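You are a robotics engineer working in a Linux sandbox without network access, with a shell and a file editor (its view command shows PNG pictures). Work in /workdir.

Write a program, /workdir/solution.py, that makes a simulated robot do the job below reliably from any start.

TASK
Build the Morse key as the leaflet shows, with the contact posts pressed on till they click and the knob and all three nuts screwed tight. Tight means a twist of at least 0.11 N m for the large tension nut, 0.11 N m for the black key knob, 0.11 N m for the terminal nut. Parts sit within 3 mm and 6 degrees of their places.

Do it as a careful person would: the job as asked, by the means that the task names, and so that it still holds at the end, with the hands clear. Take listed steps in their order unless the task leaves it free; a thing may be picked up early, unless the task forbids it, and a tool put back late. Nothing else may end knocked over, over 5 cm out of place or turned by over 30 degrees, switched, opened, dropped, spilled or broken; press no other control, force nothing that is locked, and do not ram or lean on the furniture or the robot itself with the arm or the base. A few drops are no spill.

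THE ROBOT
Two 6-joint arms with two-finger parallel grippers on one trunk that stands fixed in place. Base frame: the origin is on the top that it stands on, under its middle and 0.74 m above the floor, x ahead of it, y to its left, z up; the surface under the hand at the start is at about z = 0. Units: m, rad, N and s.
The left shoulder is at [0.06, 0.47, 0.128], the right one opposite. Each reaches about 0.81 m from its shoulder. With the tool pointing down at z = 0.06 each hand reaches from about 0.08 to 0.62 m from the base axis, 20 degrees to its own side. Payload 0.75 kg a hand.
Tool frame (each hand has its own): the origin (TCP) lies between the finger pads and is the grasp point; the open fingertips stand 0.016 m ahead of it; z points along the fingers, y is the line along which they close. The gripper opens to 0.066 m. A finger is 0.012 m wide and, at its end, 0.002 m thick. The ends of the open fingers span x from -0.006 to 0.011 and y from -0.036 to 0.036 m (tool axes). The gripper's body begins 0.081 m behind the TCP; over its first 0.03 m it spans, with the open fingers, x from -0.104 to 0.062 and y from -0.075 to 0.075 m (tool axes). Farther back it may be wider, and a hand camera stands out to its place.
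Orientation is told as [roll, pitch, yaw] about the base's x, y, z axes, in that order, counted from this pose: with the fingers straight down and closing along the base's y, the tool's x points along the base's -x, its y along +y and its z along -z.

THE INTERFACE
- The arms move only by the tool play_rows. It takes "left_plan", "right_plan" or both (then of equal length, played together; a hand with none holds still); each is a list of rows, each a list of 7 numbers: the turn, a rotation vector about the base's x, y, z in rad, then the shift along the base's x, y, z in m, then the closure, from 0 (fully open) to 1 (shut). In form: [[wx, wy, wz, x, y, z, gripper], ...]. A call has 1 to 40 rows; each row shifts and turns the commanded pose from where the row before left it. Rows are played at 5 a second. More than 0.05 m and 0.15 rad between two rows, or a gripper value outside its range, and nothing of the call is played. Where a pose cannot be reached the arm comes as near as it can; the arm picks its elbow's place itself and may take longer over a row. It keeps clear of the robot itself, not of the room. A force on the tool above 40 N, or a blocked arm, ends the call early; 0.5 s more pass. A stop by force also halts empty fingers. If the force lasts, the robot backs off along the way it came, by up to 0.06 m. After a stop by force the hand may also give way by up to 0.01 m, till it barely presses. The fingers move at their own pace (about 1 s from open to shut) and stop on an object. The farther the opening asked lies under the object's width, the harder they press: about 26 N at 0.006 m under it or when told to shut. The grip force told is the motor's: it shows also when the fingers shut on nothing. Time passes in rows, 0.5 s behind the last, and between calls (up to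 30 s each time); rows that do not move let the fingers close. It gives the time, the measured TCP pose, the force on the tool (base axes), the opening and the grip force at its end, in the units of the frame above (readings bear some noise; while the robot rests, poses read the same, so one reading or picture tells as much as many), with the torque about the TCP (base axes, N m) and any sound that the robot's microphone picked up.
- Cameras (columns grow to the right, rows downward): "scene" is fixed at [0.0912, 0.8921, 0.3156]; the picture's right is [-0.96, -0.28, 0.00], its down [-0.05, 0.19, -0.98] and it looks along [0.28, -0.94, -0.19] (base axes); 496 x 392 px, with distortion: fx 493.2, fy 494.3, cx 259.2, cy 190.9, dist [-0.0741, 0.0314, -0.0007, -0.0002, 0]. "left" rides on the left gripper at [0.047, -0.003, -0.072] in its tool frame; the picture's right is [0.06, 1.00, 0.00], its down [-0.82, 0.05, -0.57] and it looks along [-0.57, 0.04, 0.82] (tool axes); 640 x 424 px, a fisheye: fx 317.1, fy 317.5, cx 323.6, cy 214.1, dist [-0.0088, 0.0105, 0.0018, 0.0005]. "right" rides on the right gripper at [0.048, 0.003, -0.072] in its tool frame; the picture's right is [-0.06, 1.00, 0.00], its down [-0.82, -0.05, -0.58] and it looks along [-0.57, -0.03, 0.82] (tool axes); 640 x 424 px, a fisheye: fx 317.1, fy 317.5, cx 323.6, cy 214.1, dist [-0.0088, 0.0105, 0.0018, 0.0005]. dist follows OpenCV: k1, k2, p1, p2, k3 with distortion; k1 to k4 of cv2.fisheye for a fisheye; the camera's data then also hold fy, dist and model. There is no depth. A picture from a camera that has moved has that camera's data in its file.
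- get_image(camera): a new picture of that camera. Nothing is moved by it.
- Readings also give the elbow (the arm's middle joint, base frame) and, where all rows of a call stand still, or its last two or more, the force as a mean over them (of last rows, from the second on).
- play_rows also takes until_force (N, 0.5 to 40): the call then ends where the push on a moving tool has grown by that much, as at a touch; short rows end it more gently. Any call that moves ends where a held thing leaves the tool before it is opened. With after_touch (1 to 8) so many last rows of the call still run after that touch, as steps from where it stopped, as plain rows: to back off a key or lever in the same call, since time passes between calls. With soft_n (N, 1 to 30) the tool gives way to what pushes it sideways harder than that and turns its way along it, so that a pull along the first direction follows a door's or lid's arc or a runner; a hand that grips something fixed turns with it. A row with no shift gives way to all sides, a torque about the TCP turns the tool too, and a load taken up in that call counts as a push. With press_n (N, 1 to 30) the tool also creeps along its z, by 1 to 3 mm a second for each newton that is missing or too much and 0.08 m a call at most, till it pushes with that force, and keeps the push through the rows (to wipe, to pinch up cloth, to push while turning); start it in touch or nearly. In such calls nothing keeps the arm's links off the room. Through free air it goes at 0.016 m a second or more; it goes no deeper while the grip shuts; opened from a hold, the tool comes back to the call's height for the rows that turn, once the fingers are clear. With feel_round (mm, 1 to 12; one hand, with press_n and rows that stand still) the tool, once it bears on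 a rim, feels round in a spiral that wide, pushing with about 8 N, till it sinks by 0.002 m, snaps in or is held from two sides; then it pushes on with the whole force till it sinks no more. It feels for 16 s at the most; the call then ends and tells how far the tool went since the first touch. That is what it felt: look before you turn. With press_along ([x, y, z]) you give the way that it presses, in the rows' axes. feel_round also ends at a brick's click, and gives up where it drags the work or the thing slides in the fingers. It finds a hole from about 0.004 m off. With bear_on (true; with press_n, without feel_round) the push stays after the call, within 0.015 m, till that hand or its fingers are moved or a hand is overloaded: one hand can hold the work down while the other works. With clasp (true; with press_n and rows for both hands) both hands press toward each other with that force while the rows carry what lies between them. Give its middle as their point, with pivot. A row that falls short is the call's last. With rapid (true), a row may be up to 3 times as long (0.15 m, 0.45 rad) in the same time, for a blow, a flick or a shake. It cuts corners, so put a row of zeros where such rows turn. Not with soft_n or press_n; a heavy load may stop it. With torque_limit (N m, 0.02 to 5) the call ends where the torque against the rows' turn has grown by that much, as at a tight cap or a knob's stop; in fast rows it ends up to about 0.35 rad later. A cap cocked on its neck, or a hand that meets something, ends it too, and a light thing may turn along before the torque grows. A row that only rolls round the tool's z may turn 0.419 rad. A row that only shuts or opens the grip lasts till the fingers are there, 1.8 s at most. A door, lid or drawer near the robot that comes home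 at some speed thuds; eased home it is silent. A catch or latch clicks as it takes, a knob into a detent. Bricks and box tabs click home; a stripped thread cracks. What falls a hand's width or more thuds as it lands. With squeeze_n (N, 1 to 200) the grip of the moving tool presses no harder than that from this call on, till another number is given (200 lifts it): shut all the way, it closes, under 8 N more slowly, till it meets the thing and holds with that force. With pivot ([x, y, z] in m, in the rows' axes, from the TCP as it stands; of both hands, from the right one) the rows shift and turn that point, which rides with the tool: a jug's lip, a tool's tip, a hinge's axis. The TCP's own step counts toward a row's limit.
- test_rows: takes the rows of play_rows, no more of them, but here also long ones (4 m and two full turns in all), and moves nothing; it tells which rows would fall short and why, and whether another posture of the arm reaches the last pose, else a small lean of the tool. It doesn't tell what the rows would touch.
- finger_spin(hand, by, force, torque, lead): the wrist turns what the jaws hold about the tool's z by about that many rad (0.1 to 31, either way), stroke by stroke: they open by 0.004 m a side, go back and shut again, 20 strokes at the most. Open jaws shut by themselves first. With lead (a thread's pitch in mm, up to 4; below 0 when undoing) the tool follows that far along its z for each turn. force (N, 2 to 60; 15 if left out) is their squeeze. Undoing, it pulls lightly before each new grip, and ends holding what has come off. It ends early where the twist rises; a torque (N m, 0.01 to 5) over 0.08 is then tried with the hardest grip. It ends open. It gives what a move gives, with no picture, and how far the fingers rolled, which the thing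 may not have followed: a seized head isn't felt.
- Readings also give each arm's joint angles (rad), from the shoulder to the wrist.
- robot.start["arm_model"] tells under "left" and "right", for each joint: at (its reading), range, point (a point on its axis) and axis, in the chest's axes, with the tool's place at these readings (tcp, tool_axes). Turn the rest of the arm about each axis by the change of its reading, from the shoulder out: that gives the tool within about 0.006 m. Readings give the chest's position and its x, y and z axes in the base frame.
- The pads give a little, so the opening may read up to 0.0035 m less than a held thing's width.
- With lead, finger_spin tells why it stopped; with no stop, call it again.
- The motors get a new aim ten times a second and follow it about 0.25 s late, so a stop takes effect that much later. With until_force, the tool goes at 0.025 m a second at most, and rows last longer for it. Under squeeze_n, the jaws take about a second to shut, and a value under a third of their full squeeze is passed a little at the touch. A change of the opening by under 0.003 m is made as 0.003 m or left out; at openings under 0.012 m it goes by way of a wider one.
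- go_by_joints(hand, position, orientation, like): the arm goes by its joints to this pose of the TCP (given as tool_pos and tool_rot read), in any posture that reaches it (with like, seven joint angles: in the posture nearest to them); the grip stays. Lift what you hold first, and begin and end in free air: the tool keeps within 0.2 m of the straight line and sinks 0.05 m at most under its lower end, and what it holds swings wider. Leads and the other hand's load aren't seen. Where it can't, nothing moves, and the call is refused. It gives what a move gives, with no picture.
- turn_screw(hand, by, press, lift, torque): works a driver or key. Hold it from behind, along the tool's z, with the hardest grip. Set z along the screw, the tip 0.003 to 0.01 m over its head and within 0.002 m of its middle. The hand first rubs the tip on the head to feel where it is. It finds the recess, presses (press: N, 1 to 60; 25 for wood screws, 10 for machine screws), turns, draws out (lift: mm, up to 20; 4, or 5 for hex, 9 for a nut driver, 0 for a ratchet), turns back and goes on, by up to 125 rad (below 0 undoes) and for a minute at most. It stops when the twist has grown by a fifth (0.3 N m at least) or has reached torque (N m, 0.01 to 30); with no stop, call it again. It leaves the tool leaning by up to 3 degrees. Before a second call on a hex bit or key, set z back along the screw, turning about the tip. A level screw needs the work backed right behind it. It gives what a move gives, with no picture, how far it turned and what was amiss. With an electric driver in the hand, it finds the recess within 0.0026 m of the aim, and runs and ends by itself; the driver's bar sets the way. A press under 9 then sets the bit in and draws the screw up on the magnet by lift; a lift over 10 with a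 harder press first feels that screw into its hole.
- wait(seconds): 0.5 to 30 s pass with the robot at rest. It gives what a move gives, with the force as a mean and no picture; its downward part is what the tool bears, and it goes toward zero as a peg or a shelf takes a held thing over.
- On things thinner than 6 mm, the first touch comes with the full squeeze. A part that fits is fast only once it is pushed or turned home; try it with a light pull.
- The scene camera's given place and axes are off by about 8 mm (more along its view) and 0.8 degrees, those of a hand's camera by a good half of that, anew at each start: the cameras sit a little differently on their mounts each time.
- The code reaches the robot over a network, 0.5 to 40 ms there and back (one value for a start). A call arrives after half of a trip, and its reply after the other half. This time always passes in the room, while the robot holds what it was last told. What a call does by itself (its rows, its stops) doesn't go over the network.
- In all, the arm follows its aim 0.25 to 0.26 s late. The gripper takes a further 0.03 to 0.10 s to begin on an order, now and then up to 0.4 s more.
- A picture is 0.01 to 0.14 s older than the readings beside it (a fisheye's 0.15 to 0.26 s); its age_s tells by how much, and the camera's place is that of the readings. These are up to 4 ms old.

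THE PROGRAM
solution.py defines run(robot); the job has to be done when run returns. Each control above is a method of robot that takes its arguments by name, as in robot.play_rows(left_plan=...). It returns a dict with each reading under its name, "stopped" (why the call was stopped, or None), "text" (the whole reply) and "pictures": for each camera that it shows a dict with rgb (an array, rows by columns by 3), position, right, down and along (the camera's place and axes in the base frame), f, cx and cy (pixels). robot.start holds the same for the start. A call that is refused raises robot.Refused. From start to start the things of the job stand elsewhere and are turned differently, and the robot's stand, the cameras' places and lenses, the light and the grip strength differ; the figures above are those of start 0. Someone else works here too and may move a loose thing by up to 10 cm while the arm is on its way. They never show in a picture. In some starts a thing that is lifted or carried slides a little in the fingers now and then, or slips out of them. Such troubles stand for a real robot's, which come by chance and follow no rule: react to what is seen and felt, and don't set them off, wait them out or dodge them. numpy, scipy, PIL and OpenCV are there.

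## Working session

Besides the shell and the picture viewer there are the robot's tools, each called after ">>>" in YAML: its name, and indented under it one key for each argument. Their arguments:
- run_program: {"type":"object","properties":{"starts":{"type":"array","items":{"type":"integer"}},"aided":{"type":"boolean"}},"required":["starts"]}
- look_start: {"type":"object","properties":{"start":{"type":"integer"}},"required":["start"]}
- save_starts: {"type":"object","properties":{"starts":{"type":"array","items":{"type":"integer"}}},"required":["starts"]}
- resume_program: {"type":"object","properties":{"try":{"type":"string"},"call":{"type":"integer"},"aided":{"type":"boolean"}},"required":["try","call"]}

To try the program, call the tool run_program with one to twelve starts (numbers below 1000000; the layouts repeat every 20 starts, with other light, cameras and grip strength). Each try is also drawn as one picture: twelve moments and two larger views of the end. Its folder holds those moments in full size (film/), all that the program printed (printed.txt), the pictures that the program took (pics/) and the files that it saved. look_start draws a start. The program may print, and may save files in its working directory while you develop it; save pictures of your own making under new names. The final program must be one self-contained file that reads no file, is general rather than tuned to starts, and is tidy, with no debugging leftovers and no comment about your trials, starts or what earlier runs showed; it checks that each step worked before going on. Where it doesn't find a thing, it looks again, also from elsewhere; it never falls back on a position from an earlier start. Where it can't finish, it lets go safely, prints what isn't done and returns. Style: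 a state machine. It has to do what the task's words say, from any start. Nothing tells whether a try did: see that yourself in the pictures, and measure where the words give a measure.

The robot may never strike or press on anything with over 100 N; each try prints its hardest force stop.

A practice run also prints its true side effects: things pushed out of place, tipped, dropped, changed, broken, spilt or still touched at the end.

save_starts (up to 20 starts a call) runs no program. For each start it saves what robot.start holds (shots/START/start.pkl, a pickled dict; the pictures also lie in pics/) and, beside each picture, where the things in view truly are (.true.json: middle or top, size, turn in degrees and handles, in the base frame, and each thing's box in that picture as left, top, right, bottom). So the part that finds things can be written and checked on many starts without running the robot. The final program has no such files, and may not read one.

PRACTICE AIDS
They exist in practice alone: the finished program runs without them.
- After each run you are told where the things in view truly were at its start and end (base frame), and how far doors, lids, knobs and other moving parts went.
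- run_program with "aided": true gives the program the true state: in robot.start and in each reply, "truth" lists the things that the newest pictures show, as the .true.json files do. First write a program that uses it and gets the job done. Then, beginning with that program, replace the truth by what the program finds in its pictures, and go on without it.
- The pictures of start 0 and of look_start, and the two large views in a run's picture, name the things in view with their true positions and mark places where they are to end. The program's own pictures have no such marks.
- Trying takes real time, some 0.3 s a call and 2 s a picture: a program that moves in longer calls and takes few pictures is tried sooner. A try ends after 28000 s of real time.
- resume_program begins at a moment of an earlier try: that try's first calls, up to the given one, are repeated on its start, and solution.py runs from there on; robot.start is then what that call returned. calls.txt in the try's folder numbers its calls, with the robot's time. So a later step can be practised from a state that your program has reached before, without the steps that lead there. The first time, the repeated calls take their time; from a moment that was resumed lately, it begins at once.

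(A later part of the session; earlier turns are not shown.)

```bash
cd /workdir; python3 -c "
import json
for s in range(20):
    d=json.load(open(f'shots/{s}/pics/000_scene.true.json'))
    print('== start',s)
    for t in d['things']:
        print('   ',t['name'],t['centre'],t.get('size'),t.get('yaw'),t.get('tilt'),t.get('foot_top_z'))
"

```

```text
== start 0
    brass bearing cradle [0.495, 0.172, 0.027] [0.06, 0.02, 0.033] -175.0 0 [0.01, 0.043]
    coil spring [0.444, 0.303, 0.02] [0.012, 0.012, 0.02] -106.0 0 [0.01, 0.03]
    brass key lever [0.475, -0.275, 0.021] [0.034, 0.14, 0.024] -14.0 8 [0.0, 0.043]
    white bush [0.288, 0.225, 0.014] [0.016, 0.016, 0.008] -96.0 0 [0.01, 0.018]
    brown finger plate [0.43, -0.21, 0.02] [0.04, 0.04, 0.004] -90.0 0 [0.018, 0.023]
    green collar [0.325, 0.31, 0.015] [0.015, 0.015, 0.01] 23.0 0 [0.01, 0.02]
    red collar [0.254, -0.087, 0.015] [0.015, 0.015, 0.01] -18.0 0 [0.01, 0.02]
    contact post [0.407, 0.203, 0.017] [0.014, 0.014, 0.02] -119.0 91 [0.01, 0.024]
    contact post [0.533, -0.01, 0.007] [0.014, 0.014, 0.02] -57.0 90 [-0.003, 0.017]
    large tension nut [0.342, 0.116, 0.017] [0.022, 0.021, 0.013] -87.0 0 [0.01, 0.023]
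    black key knob [0.346, -0.111, 0.024] [0.027, 0.027, 0.028] 8.0 0 [0.01, 0.039]
    terminal nut [0.254, 0.148, 0.017] [0.017, 0.016, 0.013] 58.0 0 [0.01, 0.023]
    terminal nut [0.286, 0.304, 0.017] [0.017, 0.016, 0.013] 135.0 0 [0.01, 0.023]
    morse key base [0.37, 0.03, 0.043] [0.104, 0.156, 0.065] -90.0 0 [0.01, 0.075]
    beige job board [0.37, 0.03, 0.012] [0.6, 0.28, 0.024] -90.0 0 [0.0, 0.024]
    duster [0.352, 0.501, 0.018] None None None None
== start 1
    brass bearing cradle [0.438, 0.136, 0.027] [0.06, 0.02, 0.033] 74.0 0 [0.01, 0.043]
    coil spring [0.297, -0.236, 0.02] [0.012, 0.012, 0.02] 11.0 0 [0.01, 0.03]
    brass key lever [0.388, -0.361, 0.022] [0.034, 0.14, 0.024] -32.0 0 [0.01, 0.034]
    white bush [0.165, -0.109, 0.007] [0.016, 0.016, 0.008] 104.0 90 [-0.003, 0.018]
    brown finger plate [0.38, -0.31, 0.02] [0.04, 0.04, 0.004] -90.0 0 [0.018, 0.023]
    green collar [0.398, 0.213, 0.015] [0.015, 0.015, 0.01] -169.0 0 [0.01, 0.02]
    red collar [0.199, -0.28, 0.015] [0.015, 0.015, 0.01] -31.0 0 [0.01, 0.02]
    contact post [0.433, -0.002, 0.017] [0.014, 0.014, 0.02] -95.0 91 [0.01, 0.024]
    contact post [0.472, 0.018, 0.007] [0.014, 0.014, 0.02] -135.0 90 [-0.002, 0.016]
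    large tension nut [0.292, -0.185, 0.017] [0.022, 0.021, 0.013] 28.0 0 [0.01, 0.023]
    black key knob [0.29, -0.31, 0.024] [0.027, 0.027, 0.028] -90.0 0 [0.01, 0.039]
    terminal nut [0.193, -0.031, 0.017] [0.017, 0.016, 0.013] -147.0 0 [0.01, 0.023]
    terminal nut [0.217, 0.188, 0.017] [0.017, 0.016, 0.013] 117.0 0 [0.01, 0.023]
    morse key base [0.32, -0.07, 0.043] [0.104, 0.156, 0.065] -90.0 0 [0.01, 0.075]
    beige job board [0.32, -0.07, 0.012] [0.6, 0.28, 0.024] -90.0 0 [0.0, 0.024]
    morse key leaflet [0.589, -0.074, 0.133] [0.42, 0.193, 0.265] -90.0 0 [0.0, 0.265]
== start 2
    brass bearing cradle [0.45, 0.123, 0.027] [0.06, 0.02, 0.033] -101.0 0 [0.01, 0.043]
    coil spring [0.286, -0.168, 0.02] [0.012, 0.012, 0.02] -158.0 0 [0.01, 0.03]
    brass key lever [0.432, -0.36, 0.022] [0.034, 0.14, 0.024] 156.0 0 [0.01, 0.034]
    white bush [0.336, 0.2, 0.014] [0.016, 0.016, 0.008] -172.0 0 [0.01, 0.018]
    brown finger plate [0.38, -0.31, 0.02] [0.04, 0.04, 0.004] -90.0 0 [0.018, 0.023]
    green collar [0.158, 0.031, 0.005] [0.015, 0.015, 0.01] 67.0 180 [0.0, 0.01]
    red collar [0.22, -0.162, 0.015] [0.015, 0.015, 0.01] 47.0 0 [0.01, 0.02]
    contact post [0.433, -0.032, 0.017] [0.014, 0.014, 0.02] -68.0 91 [0.01, 0.024]
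    contact post [0.417, -0.258, 0.017] [0.014, 0.014, 0.02] 10.0 91 [0.01, 0.024]
    large tension nut [0.282, 0.071, 0.017] [0.022, 0.021, 0.013] -166.0 0 [0.01, 0.023]
    black key knob [0.31, -0.317, 0.024] [0.027, 0.027, 0.028] -54.0 0 [0.01, 0.039]
    terminal nut [0.201, 0.096, 0.017] [0.017, 0.016, 0.013] 60.0 0 [0.01, 0.023]
    terminal nut [0.237, 0.165, 0.017] [0.017, 0.016, 0.013] -36.0 0 [0.01, 0.023]
    morse key base [0.32, -0.07, 0.043] [0.104, 0.156, 0.065] -90.0 0 [0.01, 0.075]
    beige job board [0.32, -0.07, 0.012] [0.6, 0.28, 0.024] -90.0 0 [0.0, 0.024]
    duster [0.302, 0.401, 0.018] None None None None
== start 3
    brass bearing cradle [0.494, -0.047, 0.027] [0.06, 0.02, 0.033] 51.0 0 [0.01, 0.043]
    coil spring [0.344, -0.171, 0.02] [0.012, 0.012, 0.02] 153.0 0 [0.01, 0.03]
    brass key lever [0.362, -0.245, 0.03] [0.034, 0.14, 0.024] -90.0 0 [0.018, 0.042]
    white bush [0.465, 0.181, 0.014] [0.016, 0.016, 0.008] -20.0 0 [0.01, 0.018]
    brown finger plate [0.43, -0.31, 0.02] [0.04, 0.04, 0.004] -90.0 0 [0.018, 0.023]
    green collar [0.469, 0.241, 0.007] [0.015, 0.015, 0.01] 1.0 90 [-0.003, 0.017]
    red collar [0.269, -0.235, 0.015] [0.015, 0.015, 0.01] -69.0 0 [0.01, 0.02]
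    contact post [0.486, -0.099, 0.017] [0.014, 0.014, 0.02] 67.0 91 [0.01, 0.024]
    contact post [0.489, -0.189, 0.017] [0.014, 0.014, 0.02] -121.0 91 [0.01, 0.024]
    large tension nut [0.38, -0.175, 0.017] [0.022, 0.021, 0.013] -90.0 0 [0.01, 0.023]
    black key knob [0.34, -0.31, 0.024] [0.027, 0.027, 0.028] -90.0 0 [0.01, 0.039]
    terminal nut [0.301, 0.073, 0.017] [0.017, 0.016, 0.013] -54.0 0 [0.01, 0.023]
    terminal nut [0.236, -0.015, 0.017] [0.017, 0.016, 0.013] 100.0 0 [0.01, 0.023]
    morse key base [0.37, -0.07, 0.043] [0.104, 0.156, 0.065] -90.0 0 [0.01, 0.075]
    beige job board [0.37, -0.07, 0.012] [0.6, 0.28, 0.024] -90.0 0 [0.0, 0.024]
    morse key leaflet [0.638, -0.04, 0.133] [0.42, 0.193, 0.265] -91.0 0 [0.0, 0.265]
== start 4
    brass bearing cradle [0.455, 0.136, 0.027] [0.06, 0.02, 0.033] -73.0 0 [0.01, 0.043]
    coil spring [0.297, 0.201, 0.02] [0.012, 0.012, 0.02] -179.0 0 [0.01, 0.03]
    brass key lever [0.468, -0.303, 0.025] [0.034, 0.14, 0.024] 163.0 27 [0.005, 0.046]
    white bush [0.334, 0.175, 0.014] [0.016, 0.016, 0.008] -54.0 0 [0.01, 0.018]
    brown finger plate [0.43, -0.31, 0.02] [0.04, 0.04, 0.004] -90.0 0 [0.018, 0.023]
    green collar [0.373, 0.203, 0.015] [0.015, 0.015, 0.01] -178.0 0 [0.01, 0.02]
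    red collar [0.302, -0.275, 0.015] [0.015, 0.015, 0.01] 127.0 0 [0.01, 0.02]
    contact post [0.483, -0.032, 0.017] [0.014, 0.014, 0.02] 148.0 91 [0.01, 0.024]
    contact post [0.485, -0.201, 0.017] [0.014, 0.014, 0.02] 66.0 91 [0.01, 0.024]
    large tension nut [0.24, 0.049, 0.017] [0.022, 0.021, 0.013] -166.0 0 [0.01, 0.023]
    black key knob [0.363, -0.211, 0.024] [0.027, 0.027, 0.028] -165.0 0 [0.01, 0.039]
    terminal nut [0.249, -0.099, 0.017] [0.017, 0.016, 0.013] 55.0 0 [0.01, 0.023]
    terminal nut [0.198, -0.032, 0.007] [0.017, 0.016, 0.013] 124.0 180 [0.0, 0.013]
    morse key base [0.37, -0.07, 0.043] [0.104, 0.156, 0.065] -90.0 0 [0.01, 0.075]
    beige job board [0.37, -0.07, 0.012] [0.6, 0.28, 0.024] -90.0 0 [0.0, 0.024]
    morse key leaflet [0.642, -0.087, 0.133] [0.42, 0.193, 0.265] -90.0 0 [0.0, 0.265]
== start 5
    brass bearing cradle [0.379, 0.148, 0.027] [0.06, 0.02, 0.033] 62.0 0 [0.01, 0.043]
    coil spring [0.303, 0.133, 0.02] [0.012, 0.012, 0.02] -58.0 0 [0.01, 0.03]
    brass key lever [0.312, -0.245, 0.03] [0.034, 0.14, 0.024] -90.0 0 [0.018, 0.042]
    white bush [0.277, 0.2, 0.014] [0.016, 0.016, 0.008] -74.0 0 [0.01, 0.018]
    brown finger plate [0.38, -0.31, 0.02] [0.04, 0.04, 0.004] -90.0 0 [0.018, 0.023]
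    green collar [0.281, 0.066, 0.015] [0.015, 0.015, 0.01] -95.0 0 [0.01, 0.02]
    red collar [0.157, -0.148, 0.005] [0.015, 0.015, 0.01] 160.0 180 [0.0, 0.01]
    contact post [0.469, -0.191, 0.01] [0.014, 0.014, 0.02] 12.0 143 [-0.004, 0.023]
    contact post [0.491, -0.128, 0.007] [0.014, 0.014, 0.02] -22.0 90 [-0.001, 0.015]
    large tension nut [0.184, -0.059, 0.017] [0.022, 0.021, 0.013] 28.0 0 [0.01, 0.023]
    black key knob [0.445, -0.315, 0.024] [0.027, 0.027, 0.028] 16.0 0 [0.01, 0.039]
    terminal nut [0.233, 0.075, 0.017] [0.017, 0.016, 0.013] 87.0 0 [0.01, 0.023]
    terminal nut [0.216, -0.1, 0.017] [0.017, 0.016, 0.013] -61.0 0 [0.01, 0.023]
    morse key base [0.32, -0.07, 0.043] [0.104, 0.156, 0.065] -90.0 0 [0.01, 0.075]
    beige job board [0.32, -0.07, 0.012] [0.6, 0.28, 0.024] -90.0 0 [0.0, 0.024]
    morse key leaflet [0.599, -0.072, 0.133] [0.42, 0.193, 0.265] -90.0 0 [0.0, 0.265]
== start 6
    brass bearing cradle [0.439, 0.149, 0.027] [0.06, 0.02, 0.033] -132.0 0 [0.01, 0.043]
    coil spring [0.309, -0.221, 0.02] [0.012, 0.012, 0.02] 128.0 0 [0.01, 0.03]
    brass key lever [0.424, -0.312, 0.022] [0.034, 0.14, 0.024] -3.0 0 [0.01, 0.034]
    white bush [0.189, 0.127, 0.014] [0.016, 0.016, 0.008] 92.0 0 [0.01, 0.018]
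    brown finger plate [0.38, -0.31, 0.02] [0.04, 0.04, 0.004] -90.0 0 [0.018, 0.023]
    green collar [0.225, 0.18, 0.015] [0.015, 0.015, 0.01] -34.0 0 [0.01, 0.02]
    red collar [0.257, -0.369, 0.015] [0.015, 0.015, 0.01] 140.0 0 [0.01, 0.02]
    contact post [0.47, -0.002, 0.007] [0.014, 0.014, 0.02] -10.0 90 [-0.002, 0.016]
    contact post [0.438, -0.049, 0.017] [0.014, 0.014, 0.02] -146.0 91 [0.01, 0.024]
    large tension nut [0.295, -0.164, 0.017] [0.022, 0.021, 0.013] -176.0 0 [0.01, 0.023]
    black key knob [0.297, -0.292, 0.024] [0.027, 0.027, 0.028] -75.0 0 [0.01, 0.039]
    terminal nut [0.198, -0.039, 0.017] [0.017, 0.016, 0.013] 2.0 0 [0.01, 0.023]
    terminal nut [0.16, 0.084, 0.008] [0.017, 0.016, 0.013] 90.0 90 [-0.002, 0.019]
    morse key base [0.32, -0.07, 0.043] [0.104, 0.156, 0.065] -90.0 0 [0.01, 0.075]
    beige job board [0.32, -0.07, 0.012] [0.6, 0.28, 0.024] -90.0 0 [0.0, 0.024]
    morse key leaflet [0.585, -0.07, 0.133] [0.42, 0.193, 0.265] -90.0 0 [0.0, 0.265]
== start 7
    brass bearing cradle [0.476, 0.083, 0.027] [0.06, 0.02, 0.033] 95.0 0 [0.01, 0.043]
    coil spring [0.252, -0.008, 0.02] [0.012, 0.012, 0.02] 149.0 0 [0.01, 0.03]
    brass key lever [0.362, -0.145, 0.03] [0.034, 0.14, 0.024] -90.0 0 [0.018, 0.042]
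    white bush [0.295, 0.31, 0.014] [0.016, 0.016, 0.008] 143.0 0 [0.01, 0.018]
    brown finger plate [0.43, -0.21, 0.02] [0.04, 0.04, 0.004] -90.0 0 [0.018, 0.023]
    green collar [0.251, 0.277, 0.015] [0.015, 0.015, 0.01] 86.0 0 [0.01, 0.02]
    red collar [0.251, -0.177, 0.015] [0.015, 0.015, 0.01] 123.0 0 [0.01, 0.02]
    contact post [0.425, 0.203, 0.017] [0.014, 0.014, 0.02] -40.0 91 [0.01, 0.024]
    contact post [0.504, -0.075, 0.017] [0.014, 0.014, 0.02] -152.0 91 [0.01, 0.024]
    large tension nut [0.433, -0.265, 0.017] [0.022, 0.021, 0.013] -128.0 0 [0.01, 0.023]
    black key knob [0.368, -0.207, 0.024] [0.027, 0.027, 0.028] 177.0 0 [0.01, 0.039]
    terminal nut [0.353, 0.25, 0.017] [0.017, 0.016, 0.013] -165.0 0 [0.01, 0.023]
    terminal nut [0.374, 0.285, 0.017] [0.017, 0.016, 0.013] -4.0 0 [0.01, 0.023]
    morse key base [0.37, 0.03, 0.043] [0.104, 0.156, 0.065] -90.0 0 [0.01, 0.075]
    beige job board [0.37, 0.03, 0.012] [0.6, 0.28, 0.024] -90.0 0 [0.0, 0.024]
    morse key leaflet [0.643, 0.026, 0.133] [0.42, 0.193, 0.265] -88.0 0 [0.0, 0.265]
== start 8
    brass bearing cradle [0.421, 0.159, 0.027] [0.06, 0.02, 0.033] -20.0 0 [0.01, 0.043]
    coil spring [0.195, 0.275, 0.02] [0.012, 0.012, 0.02] 150.0 0 [0.01, 0.03]
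    brass key lever [0.312, -0.145, 0.03] [0.034, 0.14, 0.024] -90.0 0 [0.018, 0.042]
    white bush [0.272, 0.258, 0.014] [0.016, 0.016, 0.008] -26.0 0 [0.01, 0.018]
    brown finger plate [0.38, -0.21, 0.02] [0.04, 0.04, 0.004] -90.0 0 [0.018, 0.023]
    green collar [0.392, 0.34, 0.005] [0.015, 0.015, 0.01] 176.0 0 [0.0, 0.01]
    red collar [0.226, -0.212, 0.015] [0.015, 0.015, 0.01] -76.0 0 [0.01, 0.02]
    contact post [0.478, 0.106, 0.007] [0.014, 0.014, 0.02] 3.0 90 [-0.002, 0.016]
    contact post [0.415, -0.142, 0.017] [0.014, 0.014, 0.02] -42.0 91 [0.01, 0.024]
    large tension nut [0.165, 0.084, 0.01] [0.022, 0.021, 0.013] -81.0 90 [0.0, 0.021]
    black key knob [0.286, -0.241, 0.024] [0.027, 0.027, 0.028] 75.0 0 [0.01, 0.039]
    terminal nut [0.323, 0.142, 0.017] [0.017, 0.016, 0.013] -30.0 0 [0.01, 0.023]
    terminal nut [0.276, -0.097, 0.017] [0.017, 0.016, 0.013] 144.0 0 [0.01, 0.023]
    morse key base [0.32, 0.03, 0.043] [0.104, 0.156, 0.065] -90.0 0 [0.01, 0.075]
    beige job board [0.32, 0.03, 0.012] [0.6, 0.28, 0.024] -90.0 0 [0.0, 0.024]
    morse key leaflet [0.587, -0.006, 0.133] [0.42, 0.193, 0.265] -89.0 0 [0.0, 0.265]
== start 9
    brass bearing cradle [0.433, 0.095, 0.027] [0.06, 0.02, 0.033] 84.0 0 [0.01, 0.043]
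    coil spring [0.352, 0.012, 0.02] [0.012, 0.012, 0.02] 6.0 0 [0.01, 0.03]
    brass key lever [0.366, -0.249, 0.022] [0.034, 0.14, 0.024] 110.0 0 [0.01, 0.034]
    white bush [0.445, 0.197, 0.004] [0.016, 0.016, 0.008] -160.0 180 [0.0, 0.008]
    brown finger plate [0.43, -0.36, 0.02] [0.04, 0.04, 0.004] -90.0 0 [0.018, 0.023]
    green collar [0.238, 0.104, 0.015] [0.015, 0.015, 0.01] -153.0 0 [0.01, 0.02]
    red collar [0.247, -0.269, 0.015] [0.015, 0.015, 0.01] -64.0 0 [0.01, 0.02]
    contact post [0.5, -0.194, 0.017] [0.014, 0.014, 0.02] 162.0 91 [0.01, 0.024]
    contact post [0.497, -0.012, 0.017] [0.014, 0.014, 0.02] -86.0 91 [0.01, 0.024]
    large tension nut [0.244, -0.126, 0.017] [0.022, 0.021, 0.013] 74.0 0 [0.01, 0.023]
    black key knob [0.448, -0.411, 0.024] [0.027, 0.027, 0.028] 115.0 0 [0.01, 0.039]
    terminal nut [0.491, 0.128, 0.017] [0.017, 0.016, 0.013] -140.0 0 [0.01, 0.023]
    terminal nut [0.237, -0.017, 0.017] [0.017, 0.016, 0.013] 73.0 0 [0.01, 0.023]
    morse key base [0.37, -0.12, 0.043] [0.104, 0.156, 0.065] -90.0 0 [0.01, 0.075]
    beige job board [0.37, -0.12, 0.012] [0.6, 0.28, 0.024] -90.0 0 [0.0, 0.024]
    duster [0.352, 0.351, 0.018] None None None None
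== start 10
    brass bearing cradle [0.396, 0.216, 0.027] [0.06, 0.02, 0.033] -90.0 0 [0.01, 0.043]
    coil spring [0.252, 0.148, 0.02] [0.012, 0.012, 0.02] -53.0 0 [0.01, 0.03]
    brass key lever [0.469, -0.28, 0.02] [0.034, 0.14, 0.024] 55.0 11 [-0.002, 0.042]
    white bush [0.257, 0.084, 0.014] [0.016, 0.016, 0.008] -96.0 0 [0.01, 0.018]
    brown finger plate [0.43, -0.21, 0.02] [0.04, 0.04, 0.004] -90.0 0 [0.018, 0.023]
    green collar [0.356, 0.112, 0.015] [0.015, 0.015, 0.01] -123.0 0 [0.01, 0.02]
    red collar [0.218, -0.039, 0.007] [0.015, 0.015, 0.01] 90.0 90 [-0.003, 0.017]
    contact post [0.473, -0.089, 0.017] [0.014, 0.014, 0.02] 134.0 91 [0.01, 0.024]
    contact post [0.474, 0.041, 0.017] [0.014, 0.014, 0.02] 58.0 91 [0.01, 0.024]
    large tension nut [0.35, -0.086, 0.017] [0.022, 0.021, 0.013] -117.0 0 [0.01, 0.023]
    black key knob [0.359, -0.212, 0.024] [0.027, 0.027, 0.028] 120.0 0 [0.01, 0.039]
    terminal nut [0.345, 0.186, 0.017] [0.017, 0.016, 0.013] 108.0 0 [0.01, 0.023]
    terminal nut [0.305, 0.309, 0.017] [0.017, 0.016, 0.013] 71.0 0 [0.01, 0.023]
    morse key base [0.37, 0.03, 0.043] [0.104, 0.156, 0.065] -90.0 0 [0.01, 0.075]
    beige job board [0.37, 0.03, 0.012] [0.6, 0.28, 0.024] -90.0 0 [0.0, 0.024]
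    duster [0.352, 0.501, 0.018] None None None None
== start 11
    brass bearing cradle [0.337, 0.07, 0.027] [0.06, 0.02, 0.033] -156.0 0 [0.01, 0.043]
    coil spring [0.204, -0.037, 0.02] [0.012, 0.012, 0.02] 127.0 0 [0.01, 0.03]
    brass key lever [0.415, -0.336, 0.022] [0.034, 0.14, 0.024] 171.0 0 [0.01, 0.034]
    white bush [0.158, 0.048, 0.004] [0.016, 0.016, 0.008] 135.0 0 [0.0, 0.008]
    brown finger plate [0.38, -0.31, 0.02] [0.04, 0.04, 0.004] -90.0 0 [0.018, 0.023]
    green collar [0.169, 0.142, 0.007] [0.015, 0.015, 0.01] -78.0 90 [-0.003, 0.017]
    red collar [0.258, -0.289, 0.015] [0.015, 0.015, 0.01] -177.0 0 [0.01, 0.02]
    contact post [0.418, 0.058, 0.017] [0.014, 0.014, 0.02] 1.0 91 [0.01, 0.024]
    contact post [0.478, 0.129, 0.01] [0.014, 0.014, 0.02] -4.0 143 [-0.004, 0.023]
    large tension nut [0.23, 0.144, 0.017] [0.022, 0.021, 0.013] 177.0 0 [0.01, 0.023]
    black key knob [0.307, -0.247, 0.024] [0.027, 0.027, 0.028] -154.0 0 [0.01, 0.039]
    terminal nut [0.449, 0.208, 0.017] [0.017, 0.016, 0.013] -85.0 0 [0.01, 0.023]
    terminal nut [0.383, 0.202, 0.017] [0.017, 0.016, 0.013] 8.0 0 [0.01, 0.023]
    morse key base [0.32, -0.07, 0.043] [0.104, 0.156, 0.065] -90.0 0 [0.01, 0.075]
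    beige job board [0.32, -0.07, 0.012] [0.6, 0.28, 0.024] -90.0 0 [0.0, 0.024]
    morse key leaflet [0.585, -0.07, 0.133] [0.42, 0.193, 0.265] -90.0 0 [0.0, 0.265]
== start 12
    brass bearing cradle [0.494, 0.026, 0.027] [0.06, 0.02, 0.033] -177.0 0 [0.01, 0.043]
    coil spring [0.335, 0.413, 0.006] [0.012, 0.012, 0.02] -6.0 90 [-0.002, 0.013]
    brass key lever [0.362, -0.095, 0.03] [0.034, 0.14, 0.024] -90.0 0 [0.018, 0.042]
    white bush [0.321, 0.286, 0.014] [0.016, 0.016, 0.008] 126.0 0 [0.01, 0.018]
    brown finger plate [0.43, -0.16, 0.02] [0.04, 0.04, 0.004] -90.0 0 [0.018, 0.023]
    green collar [0.422, 0.392, 0.007] [0.015, 0.015, 0.01] 139.0 90 [-0.003, 0.017]
    red collar [0.271, -0.064, 0.015] [0.015, 0.015, 0.01] -4.0 0 [0.01, 0.02]
    contact post [0.407, 0.192, 0.017] [0.014, 0.014, 0.02] 0.0 91 [0.01, 0.024]
    contact post [0.446, 0.155, 0.017] [0.014, 0.014, 0.02] -43.0 91 [0.01, 0.024]
    large tension nut [0.502, -0.166, 0.017] [0.022, 0.021, 0.013] -90.0 0 [0.01, 0.023]
    black key knob [0.534, -0.237, 0.014] [0.027, 0.027, 0.028] 7.0 90 [0.0, 0.027]
    terminal nut [0.286, 0.276, 0.017] [0.017, 0.016, 0.013] -160.0 0 [0.01, 0.023]
    terminal nut [0.232, 0.269, 0.017] [0.017, 0.016, 0.013] 165.0 0 [0.01, 0.023]
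    morse key base [0.37, 0.08, 0.043] [0.104, 0.156, 0.065] -90.0 0 [0.01, 0.075]
    beige job board [0.37, 0.08, 0.012] [0.6, 0.28, 0.024] -90.0 0 [0.0, 0.024]
    morse key leaflet [0.635, 0.08, 0.133] [0.42, 0.193, 0.265] -90.0 0 [0.0, 0.265]
== start 13
    brass bearing cradle [0.372, 0.209, 0.027] [0.06, 0.02, 0.033] -11.0 0 [0.01, 0.043]
    coil spring [0.293, -0.055, 0.02] [0.012, 0.012, 0.02] -20.0 0 [0.01, 0.03]
    brass key lever [0.285, -0.104, 0.022] [0.034, 0.14, 0.024] 87.0 0 [0.01, 0.034]
    white bush [0.315, 0.278, 0.014] [0.016, 0.016, 0.008] 141.0 0 [0.01, 0.018]
    brown finger plate [0.38, -0.21, 0.02] [0.04, 0.04, 0.004] -90.0 0 [0.018, 0.023]
    green collar [0.205, 0.194, 0.015] [0.015, 0.015, 0.01] 173.0 0 [0.01, 0.02]
    red collar [0.17, -0.072, 0.005] [0.015, 0.015, 0.01] 35.0 0 [0.0, 0.01]
    contact post [0.368, -0.045, 0.017] [0.014, 0.014, 0.02] -56.0 91 [0.01, 0.024]
    contact post [0.472, 0.176, 0.01] [0.014, 0.014, 0.02] -4.0 180 [0.0, 0.02]
    large tension nut [0.283, -0.23, 0.017] [0.022, 0.021, 0.013] 85.0 0 [0.01, 0.023]
    black key knob [0.445, -0.231, 0.024] [0.027, 0.027, 0.028] 156.0 0 [0.01, 0.039]
    terminal nut [0.191, 0.054, 0.017] [0.017, 0.016, 0.013] 176.0 0 [0.01, 0.023]
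    terminal nut [0.218, 0.095, 0.017] [0.017, 0.016, 0.013] 69.0 0 [0.01, 0.023]
    morse key base [0.32, 0.03, 0.043] [0.104, 0.156, 0.065] -90.0 0 [0.01, 0.075]
    beige job board [0.32, 0.03, 0.012] [0.6, 0.28, 0.024] -90.0 0 [0.0, 0.024]
    morse key leaflet [0.592, 0.05, 0.133] [0.42, 0.193, 0.265] -90.0 0 [0.0, 0.265]
== start 14
    brass bearing cradle [0.476, 0.12, 0.027] [0.06, 0.02, 0.033] 89.0 0 [0.01, 0.043]
    coil spring [0.462, 0.222, 0.02] [0.012, 0.012, 0.02] 37.0 0 [0.01, 0.03]
    brass key lever [0.443, -0.305, 0.022] [0.034, 0.14, 0.024] 127.0 0 [0.01, 0.034]
    white bush [0.33, 0.112, 0.014] [0.016, 0.016, 0.008] 167.0 0 [0.01, 0.018]
    brown finger plate [0.43, -0.26, 0.02] [0.04, 0.04, 0.004] -90.0 0 [0.018, 0.023]
    green collar [0.292, 0.125, 0.015] [0.015, 0.015, 0.01] -19.0 0 [0.01, 0.02]
    red collar [0.284, -0.149, 0.015] [0.015, 0.015, 0.01] -2.0 0 [0.01, 0.02]
    contact post [0.447, -0.112, 0.017] [0.014, 0.014, 0.02] -133.0 91 [0.01, 0.024]
    contact post [0.505, 0.036, 0.017] [0.014, 0.014, 0.02] -90.0 91 [0.01, 0.024]
    large tension nut [0.222, -0.044, 0.01] [0.022, 0.021, 0.013] -52.0 61 [-0.006, 0.027]
    black key knob [0.382, -0.162, 0.024] [0.027, 0.027, 0.028] -158.0 0 [0.01, 0.039]
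    terminal nut [0.321, 0.258, 0.017] [0.017, 0.016, 0.013] -14.0 0 [0.01, 0.023]
    terminal nut [0.262, 0.028, 0.017] [0.017, 0.016, 0.013] -107.0 0 [0.01, 0.023]
    morse key base [0.37, -0.02, 0.043] [0.104, 0.156, 0.065] -90.0 0 [0.01, 0.075]
    beige job board [0.37, -0.02, 0.012] [0.6, 0.28, 0.024] -90.0 0 [0.0, 0.024]
    morse key leaflet [0.642, 0.005, 0.133] [0.42, 0.193, 0.265] -91.0 0 [0.0, 0.265]
== start 15
    brass bearing cradle [0.367, 0.133, 0.027] [0.06, 0.02, 0.033] 29.0 0 [0.01, 0.043]
    coil spring [0.204, 0.075, 0.02] [0.012, 0.012, 0.02] -47.0 0 [0.01, 0.03]
    brass key lever [0.312, -0.245, 0.03] [0.034, 0.14, 0.024] -90.0 0 [0.018, 0.042]
    white bush [0.257, 0.209, 0.014] [0.016, 0.016, 0.008] 107.0 0 [0.01, 0.018]
    brown finger plate [0.38, -0.31, 0.02] [0.04, 0.04, 0.004] -90.0 0 [0.018, 0.023]
    green collar [0.309, 0.191, 0.015] [0.015, 0.015, 0.01] 50.0 0 [0.01, 0.02]
    red collar [0.207, -0.214, 0.015] [0.015, 0.015, 0.01] 59.0 0 [0.01, 0.02]
    contact post [0.436, -0.154, 0.017] [0.014, 0.014, 0.02] 126.0 91 [0.01, 0.024]
    contact post [0.452, -0.068, 0.017] [0.014, 0.014, 0.02] 159.0 91 [0.01, 0.024]
    large tension nut [0.267, -0.186, 0.017] [0.022, 0.021, 0.013] 33.0 0 [0.01, 0.023]
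    black key knob [0.44, -0.344, 0.024] [0.027, 0.027, 0.028] 23.0 0 [0.01, 0.039]
    terminal nut [0.209, 0.156, 0.017] [0.017, 0.016, 0.013] -118.0 0 [0.01, 0.023]
    terminal nut [0.377, 0.256, 0.007] [0.017, 0.016, 0.013] -67.0 180 [0.0, 0.013]
    morse key base [0.32, -0.07, 0.043] [0.104, 0.156, 0.065] -90.0 0 [0.01, 0.075]
    beige job board [0.32, -0.07, 0.012] [0.6, 0.28, 0.024] -90.0 0 [0.0, 0.024]
    morse key leaflet [0.601, -0.101, 0.133] [0.42, 0.193, 0.265] -90.0 0 [0.0, 0.265]
== start 16
    brass bearing cradle [0.452, -0.155, 0.027] [0.06, 0.02, 0.033] -88.0 0 [0.01, 0.043]
    coil spring [0.31, -0.219, 0.02] [0.012, 0.012, 0.02] 166.0 0 [0.01, 0.03]
    brass key lever [0.271, -0.35, 0.022] [0.034, 0.14, 0.024] 161.0 0 [0.01, 0.034]
    white bush [0.407, 0.211, 0.014] [0.016, 0.016, 0.008] -114.0 0 [0.01, 0.018]
    brown finger plate [0.38, -0.31, 0.02] [0.04, 0.04, 0.004] -90.0 0 [0.018, 0.023]
    green collar [0.223, 0.07, 0.015] [0.015, 0.015, 0.01] 34.0 0 [0.01, 0.02]
    red collar [0.158, -0.264, 0.005] [0.015, 0.015, 0.01] -177.0 0 [0.0, 0.01]
    contact post [0.443, -0.09, 0.017] [0.014, 0.014, 0.02] 115.0 91 [0.01, 0.024]
    contact post [0.444, -0.252, 0.017] [0.014, 0.014, 0.02] -178.0 91 [0.01, 0.024]
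    large tension nut [0.317, 0.036, 0.017] [0.022, 0.021, 0.013] 34.0 0 [0.01, 0.023]
    black key knob [0.447, -0.299, 0.024] [0.027, 0.027, 0.028] 65.0 0 [0.01, 0.039]
    terminal nut [0.254, 0.189, 0.017] [0.017, 0.016, 0.013] -26.0 0 [0.01, 0.023]
    terminal nut [0.259, 0.074, 0.017] [0.017, 0.016, 0.013] -134.0 0 [0.01, 0.023]
    morse key base [0.32, -0.07, 0.043] [0.104, 0.156, 0.065] -90.0 0 [0.01, 0.075]
    beige job board [0.32, -0.07, 0.012] [0.6, 0.28, 0.024] -90.0 0 [0.0, 0.024]
    morse key leaflet [0.592, -0.168, 0.133] [0.42, 0.193, 0.265] -89.0 0 [0.0, 0.265]
== start 17
    brass bearing cradle [0.409, 0.148, 0.027] [0.06, 0.02, 0.033] 100.0 0 [0.01, 0.043]
    coil spring [0.29, 0.179, 0.02] [0.012, 0.012, 0.02] 131.0 0 [0.01, 0.03]
    brass key lever [0.312, -0.195, 0.03] [0.034, 0.14, 0.024] -90.0 0 [0.018, 0.042]
    white bush [0.192, 0.216, 0.014] [0.016, 0.016, 0.008] -102.0 0 [0.01, 0.018]
    brown finger plate [0.38, -0.26, 0.02] [0.04, 0.04, 0.004] -90.0 0 [0.018, 0.023]
    green collar [0.33, 0.187, 0.015] [0.015, 0.015, 0.01] 19.0 0 [0.01, 0.02]
    red collar [0.224, -0.285, 0.015] [0.015, 0.015, 0.01] 66.0 0 [0.01, 0.02]
    contact post [0.422, -0.089, 0.017] [0.014, 0.014, 0.02] -15.0 91 [0.01, 0.024]
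    contact post [0.453, 0.028, 0.017] [0.014, 0.014, 0.02] -99.0 91 [0.01, 0.024]
    large tension nut [0.312, -0.246, 0.017] [0.022, 0.021, 0.013] 102.0 0 [0.01, 0.023]
    black key knob [0.171, -0.065, 0.014] [0.027, 0.027, 0.028] 168.0 0 [0.0, 0.029]
    terminal nut [0.252, 0.211, 0.017] [0.017, 0.016, 0.013] -150.0 0 [0.01, 0.023]
    terminal nut [0.447, 0.222, 0.017] [0.017, 0.016, 0.013] 176.0 0 [0.01, 0.023]
    morse key base [0.32, -0.02, 0.043] [0.104, 0.156, 0.065] -90.0 0 [0.01, 0.075]
    beige job board [0.32, -0.02, 0.012] [0.6, 0.28, 0.024] -90.0 0 [0.0, 0.024]
    morse key leaflet [0.592, -0.046, 0.133] [0.42, 0.193, 0.265] -90.0 0 [0.0, 0.265]
== start 18
    brass bearing cradle [0.356, -0.213, 0.027] [0.06, 0.02, 0.033] 9.0 0 [0.01, 0.043]
    coil spring [0.16, -0.012, 0.006] [0.012, 0.012, 0.02] 90.0 90 [-0.002, 0.013]
    brass key lever [0.275, -0.264, 0.026] [0.034, 0.14, 0.024] 88.0 31 [0.004, 0.047]
    white bush [0.365, 0.124, 0.014] [0.016, 0.016, 0.008] -126.0 0 [0.01, 0.018]
    brown finger plate [0.38, -0.36, 0.02] [0.04, 0.04, 0.004] -90.0 0 [0.018, 0.023]
    green collar [0.318, 0.104, 0.015] [0.015, 0.015, 0.01] 85.0 0 [0.01, 0.02]
    red collar [0.183, -0.182, 0.015] [0.015, 0.015, 0.01] 14.0 0 [0.01, 0.02]
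    contact post [0.45, 0.031, 0.017] [0.014, 0.014, 0.02] 130.0 91 [0.01, 0.024]
    contact post [0.442, -0.021, 0.017] [0.014, 0.014, 0.02] -153.0 91 [0.01, 0.024]
    large tension nut [0.395, -0.413, 0.017] [0.022, 0.021, 0.013] 75.0 0 [0.01, 0.023]
    black key knob [0.312, -0.321, 0.024] [0.027, 0.027, 0.028] -93.0 0 [0.01, 0.039]
    terminal nut [0.156, 0.107, 0.007] [0.017, 0.016, 0.013] 11.0 180 [0.0, 0.013]
    terminal nut [0.187, -0.063, 0.017] [0.017, 0.016, 0.013] -27.0 0 [0.01, 0.023]
    duster [0.302, 0.351, 0.018] None None None None
    morse key base [0.32, -0.12, 0.043] [0.104, 0.156, 0.065] -90.0 0 [0.01, 0.075]
    beige job board [0.32, -0.12, 0.012] [0.6, 0.28, 0.024] -90.0 0 [0.0, 0.024]
== start 19
    brass bearing cradle [0.42, 0.206, 0.027] [0.06, 0.02, 0.033] -108.0 0 [0.01, 0.043]
    coil spring [0.209, 0.074, 0.02] [0.012, 0.012, 0.02] 115.0 0 [0.01, 0.03]
    brass key lever [0.286, -0.1, 0.022] [0.034, 0.14, 0.024] -46.0 0 [0.01, 0.034]
    white bush [0.196, 0.244, 0.014] [0.016, 0.016, 0.008] 82.0 0 [0.01, 0.018]
    brown finger plate [0.38, -0.21, 0.02] [0.04, 0.04, 0.004] -90.0 0 [0.018, 0.023]
    green collar [0.233, 0.293, 0.015] [0.015, 0.015, 0.01] -118.0 0 [0.01, 0.02]
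    red collar [0.248, -0.284, 0.007] [0.015, 0.015, 0.01] -19.0 90 [-0.003, 0.017]
    contact post [0.381, -0.044, 0.017] [0.014, 0.014, 0.02] 113.0 91 [0.01, 0.024]
    contact post [0.339, 0.114, 0.017] [0.014, 0.014, 0.02] 177.0 91 [0.01, 0.024]
    large tension nut [0.212, -0.006, 0.017] [0.022, 0.021, 0.013] 10.0 0 [0.01, 0.023]
    black key knob [0.435, -0.252, 0.024] [0.027, 0.027, 0.028] 179.0 0 [0.01, 0.039]
    terminal nut [0.304, 0.168, 0.017] [0.017, 0.016, 0.013] 148.0 0 [0.01, 0.023]
    terminal nut [0.319, 0.266, 0.017] [0.017, 0.016, 0.013] 92.0 0 [0.01, 0.023]
    morse key base [0.32, 0.03, 0.043] [0.104, 0.156, 0.065] -90.0 0 [0.01, 0.075]
    beige job board [0.32, 0.03, 0.012] [0.6, 0.28, 0.024] -90.0 0 [0.0, 0.024]
    morse key leaflet [0.58, 0.032, 0.133] [0.42, 0.193, 0.265] -88.0 0 [0.0, 0.265]
```

```bash
cd /workdir; mkdir -p tmp; python3 -c "
from PIL import Image
for g in range(2):
  W=Image.new('RGB',(496*4,392*3))
  for i in range(10):
    s=g*10+i
    W.paste(Image.open(f'shots/{s}/pics/000_scene.png'),((i%4)*496,(i//4)*392))
  W.save(f'tmp/scenes{g}.png')
"

```

```text
(no output)
```

View /workdir/tmp/scenes0.png

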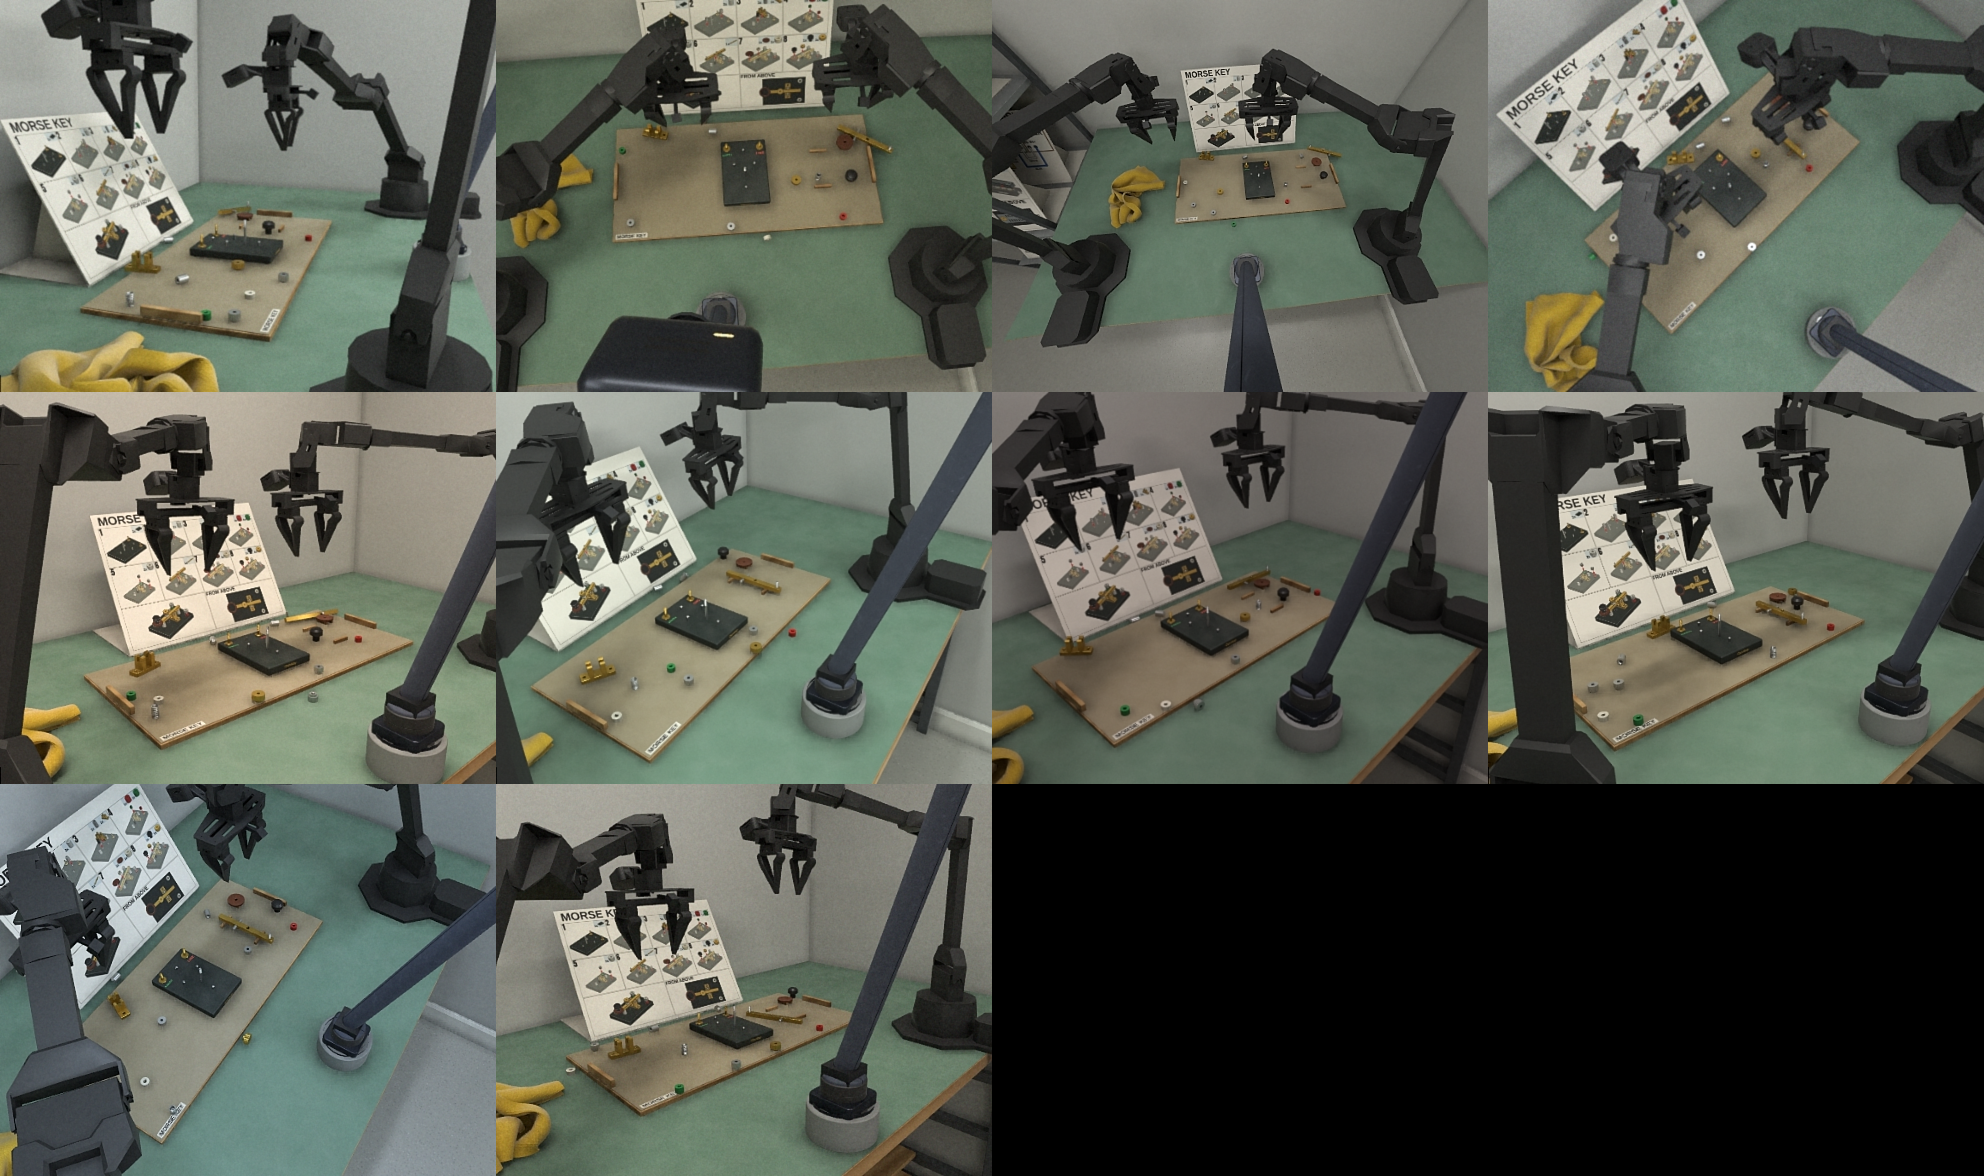

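View /workdir/runs/002_start1/pics/000_left.png

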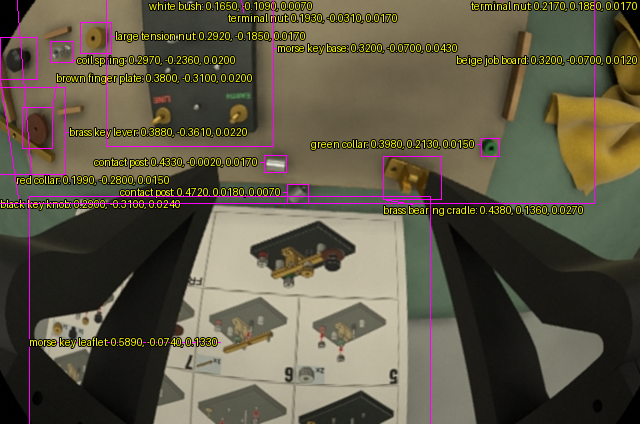

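```bash
cd /workdir; cat > solution.py <<'EOF'
import numpy as np, time, pickle
from scipy.spatial.transform import Rotation as Rot
from PIL import Image
R0=np.diag([-1.,1.,-1.])
def pose(r,h):
    return np.array(r[h+'_tool_pos']), Rot.from_euler('xyz',r[h+'_tool_rot']).as_matrix()@R0
def run(robot):
    st={'r':robot.start}
    print(robot.start.get('truth'))
    def go(h,p,rpy,g=0.0):
        p0,Ra=pose(st['r'],h)
        Rb=Rot.from_euler('xyz',rpy).as_matrix()@R0
        w=Rot.from_matrix(Rb@Ra.T).as_rotvec(); d=np.array(p)-p0
        n=int(max(2,np.ceil(np.linalg.norm(d)/0.03),np.ceil(np.linalg.norm(w)/0.12)))
        rows=[list(w/n)+list(d/n)+[g]]*n+[[0]*6+[g]]*2
        t=time.time()
        r=robot.play_rows(**{h+'_plan':rows}); st['r']=r
        print('go',h,p,rpy,time.time()-t,list(r.keys()),list(r['pictures'].keys()));print(r['text'])
    k=[0]
    def pic(h):
        t=time.time()
        r=robot.get_image(camera=h)
        print('pic',time.time()-t,list(r.keys()),r['text'])
        Image.fromarray(r['pictures'][h]['rgb']).save(f'L{k[0]:02d}.png'); k[0]+=1
    go('left',[0.3,0.3,0.25],[0,0,0])
    for z,x in [(0.25,0.58),(0.17,0.525),(0.09,0.47)]:
        for y in [-0.22,-0.12]:
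            go('right',[x,y,z],[0,-0.6,0]); pic('right')
    go('right',[0.3,-0.35,0.25],[0,0,0])
    for z,x in [(0.25,0.58),(0.17,0.525),(0.09,0.47)]:
        for y in [0.08,-0.02]:
            go('left',[x,y,z],[0,-0.6,0]); pic('left')
    go('left',[0.33,-0.07,0.15],[0,0,0]); pic('left')
    go('left',[0.33,-0.07,0.10],[0,0,0]); pic('left')
    go('left',[0.33,-0.07,0.10],[0,0,-1.2]); pic('left')
    pic('scene')
EOF
```

```text
(no output)
```

>>> run_program:
  starts: [1]
  aided: true

```text
start 1: the program ran to its end; ended at 34 s after 33 calls; force stops 0; side effects: none; picture: runs/003_start1/film.png
truly, at the start (base frame, m): brass bearing cradle middle [0.438, 0.136, 0.027], turned 74.0 degrees; coil spring middle [0.297, -0.236, 0.02], turned 11.0 degrees; brass key lever middle [0.388, -0.361, 0.022], turned -32.0 degrees; white bush middle [0.165, -0.109, 0.007], turned 104.0 degrees; brown finger plate middle [0.38, -0.31, 0.02], turned -90.0 degrees; green collar middle [0.398, 0.213, 0.015], turned -169.0 degrees; red collar middle [0.199, -0.28, 0.015], turned -31.0 degrees; contact post middle [0.433, -0.002, 0.017], turned -95.0 degrees; contact post middle [0.472, 0.018, 0.007], turned -135.0 degrees; large tension nut middle [0.292, -0.185, 0.017], turned 28.0 degrees; black key knob middle [0.29, -0.31, 0.024], turned -90.0 degrees; terminal nut middle [0.193, -0.031, 0.017], turned -147.0 degrees; terminal nut middle [0.217, 0.188, 0.017], turned 117.0 degrees; morse key base middle [0.32, -0.07, 0.043], turned -90.0 degrees; beige job board middle [0.32, -0.07, 0.012], turned -90.0 degrees; morse key leaflet middle [0.589, -0.074, 0.133], turned -90.0 degrees
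truly, at the end (base frame, m): brass bearing cradle middle [0.438, 0.136, 0.027], turned 74.0 degrees; coil spring middle [0.297, -0.236, 0.02], turned 11.0 degrees; brass key lever middle [0.388, -0.361, 0.022], turned -32.0 degrees; white bush middle [0.165, -0.109, 0.007], turned 104.0 degrees; brown finger plate middle [0.38, -0.31, 0.02], turned -90.0 degrees; green collar middle [0.398, 0.213, 0.015], turned -169.0 degrees; red collar middle [0.199, -0.28, 0.015], turned -31.0 degrees; contact post middle [0.433, -0.002, 0.017], turned -95.0 degrees; contact post middle [0.472, 0.018, 0.007], turned -135.0 degrees; large tension nut middle [0.292, -0.185, 0.017], turned 28.0 degrees; black key knob middle [0.29, -0.31, 0.024], turned -90.0 degrees; terminal nut middle [0.193, -0.031, 0.017], turned -147.0 degrees; terminal nut middle [0.217, 0.188, 0.017], turned 117.0 degrees; morse key base middle [0.32, -0.07, 0.043], turned -90.0 degrees; beige job board middle [0.32, -0.07, 0.012], turned -90.0 degrees; morse key leaflet middle [0.589, -0.074, 0.133], turned -90.0 degrees

left_ft_force: [-4.6, 9.2, 0.0]
left_torque: [-0.12, -0.24, 0.01]
left_finger_gap: 0.0659
left_grasp_force: 0.0
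left_joint angles: [1.063, 1.047, 0.0, 0.25, -0.323, 1.635, 1.016]
left_elbow: [0.2011, 0.217, 0.2272]
left hand out of reach, approached as far as the arm can: row 1 (row 1: the arm is stretched; short by 0.018 m and 0.07 rad)
right_tool_pos: [0.3033, -0.3464, 0.2508]
right_tool_rot: [-0.002, 0.007, -0.009]
right_ft_force: [3.2, 3.0, 0.0]
right_torque: [0.01, -0.17, -0.01]
right_finger_gap: 0.0659
right_grasp_force: 0.0
right_joint angles: [0.469, -0.278, 0.0, 1.789, 0.002, 1.639, 0.478]
right_elbow: [0.0382, -0.4808, 0.4328]
left joints allow a turn about the tool's z of: [4.014, -1.92]
chest position: [0.0001, -0.0001, 0.128]
chest axes: [[1.0, 0.0, 0.0], [0.0, 1.0, 0.0], [0.0, 0.0, 1.0]]
pic 1.3760476112365723 ['stopped', 'text', 'taken', 'truth', 'pictures'] taken
go left [0.33, -0.07, 0.1] [0, 0, -1.2] 1.6902778148651123 ['stopped', 'text', 'clock', 'left_tool_pos', 'left_tool_rot', 'left_ft_force', 'left_torque', 'left_finger_gap', 'left_grasp_force', 'left_joint angles', 'left_elbow', 'left hand out of reach, approached as far as the arm can', 'right_tool_pos', 'right_tool_rot', 'right_ft_force', 'right_torque', 'right_finger_gap', 'right_grasp_force', 'right_joint angles', 'right_elbow', "left joints allow a turn about the tool's z of", 'chest position', 'chest axes', 'truth', 'pictures'] []
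clock: 33.5
left_tool_pos: [0.3753, -0.0517, 0.1075]
left_tool_rot: [0.054, -0.201, -0.552]
left_ft_force: [-2.6, 5.2, 0.5]
left_torque: [0.07, -0.06, 0.06]
left_finger_gap: 0.0659
left_grasp_force: 0.0
left_joint angles: [1.075, 1.063, 0.0, 0.234, -0.148, 1.695, 0.499]
left_elbow: [0.198, 0.2142, 0.2218]
left hand out of reach, approached as far as the arm can: row 6 (row 6: the arm is stretched; short by 0.009 m and 0.122 rad)
right_tool_pos: [0.3032, -0.3465, 0.2509]
right_tool_rot: [-0.002, 0.007, -0.009]
right_ft_force: [4.0, 1.6, 0.0]
right_torque: [0.06, -0.14, -0.05]
right_finger_gap: 0.0659
right_grasp_force: 0.1
right_joint angles: [0.469, -0.278, 0.0, 1.789, 0.002, 1.639, 0.478]
right_elbow: [0.0382, -0.4808, 0.4328]
left joints allow a turn about the tool's z of: [3.491, -2.443]
chest position: [0.0001, -0.0001, 0.128]
chest axes: [[1.0, 0.0, 0.0], [0.0, 1.0, 0.0], [0.0, 0.0, 1.0]]
pic 1.4618699550628662 ['stopped', 'text', 'taken', 'truth', 'pictures'] taken
pic 0.6982173919677734 ['stopped', 'text', 'taken', 'truth', 'pictures'] taken
```

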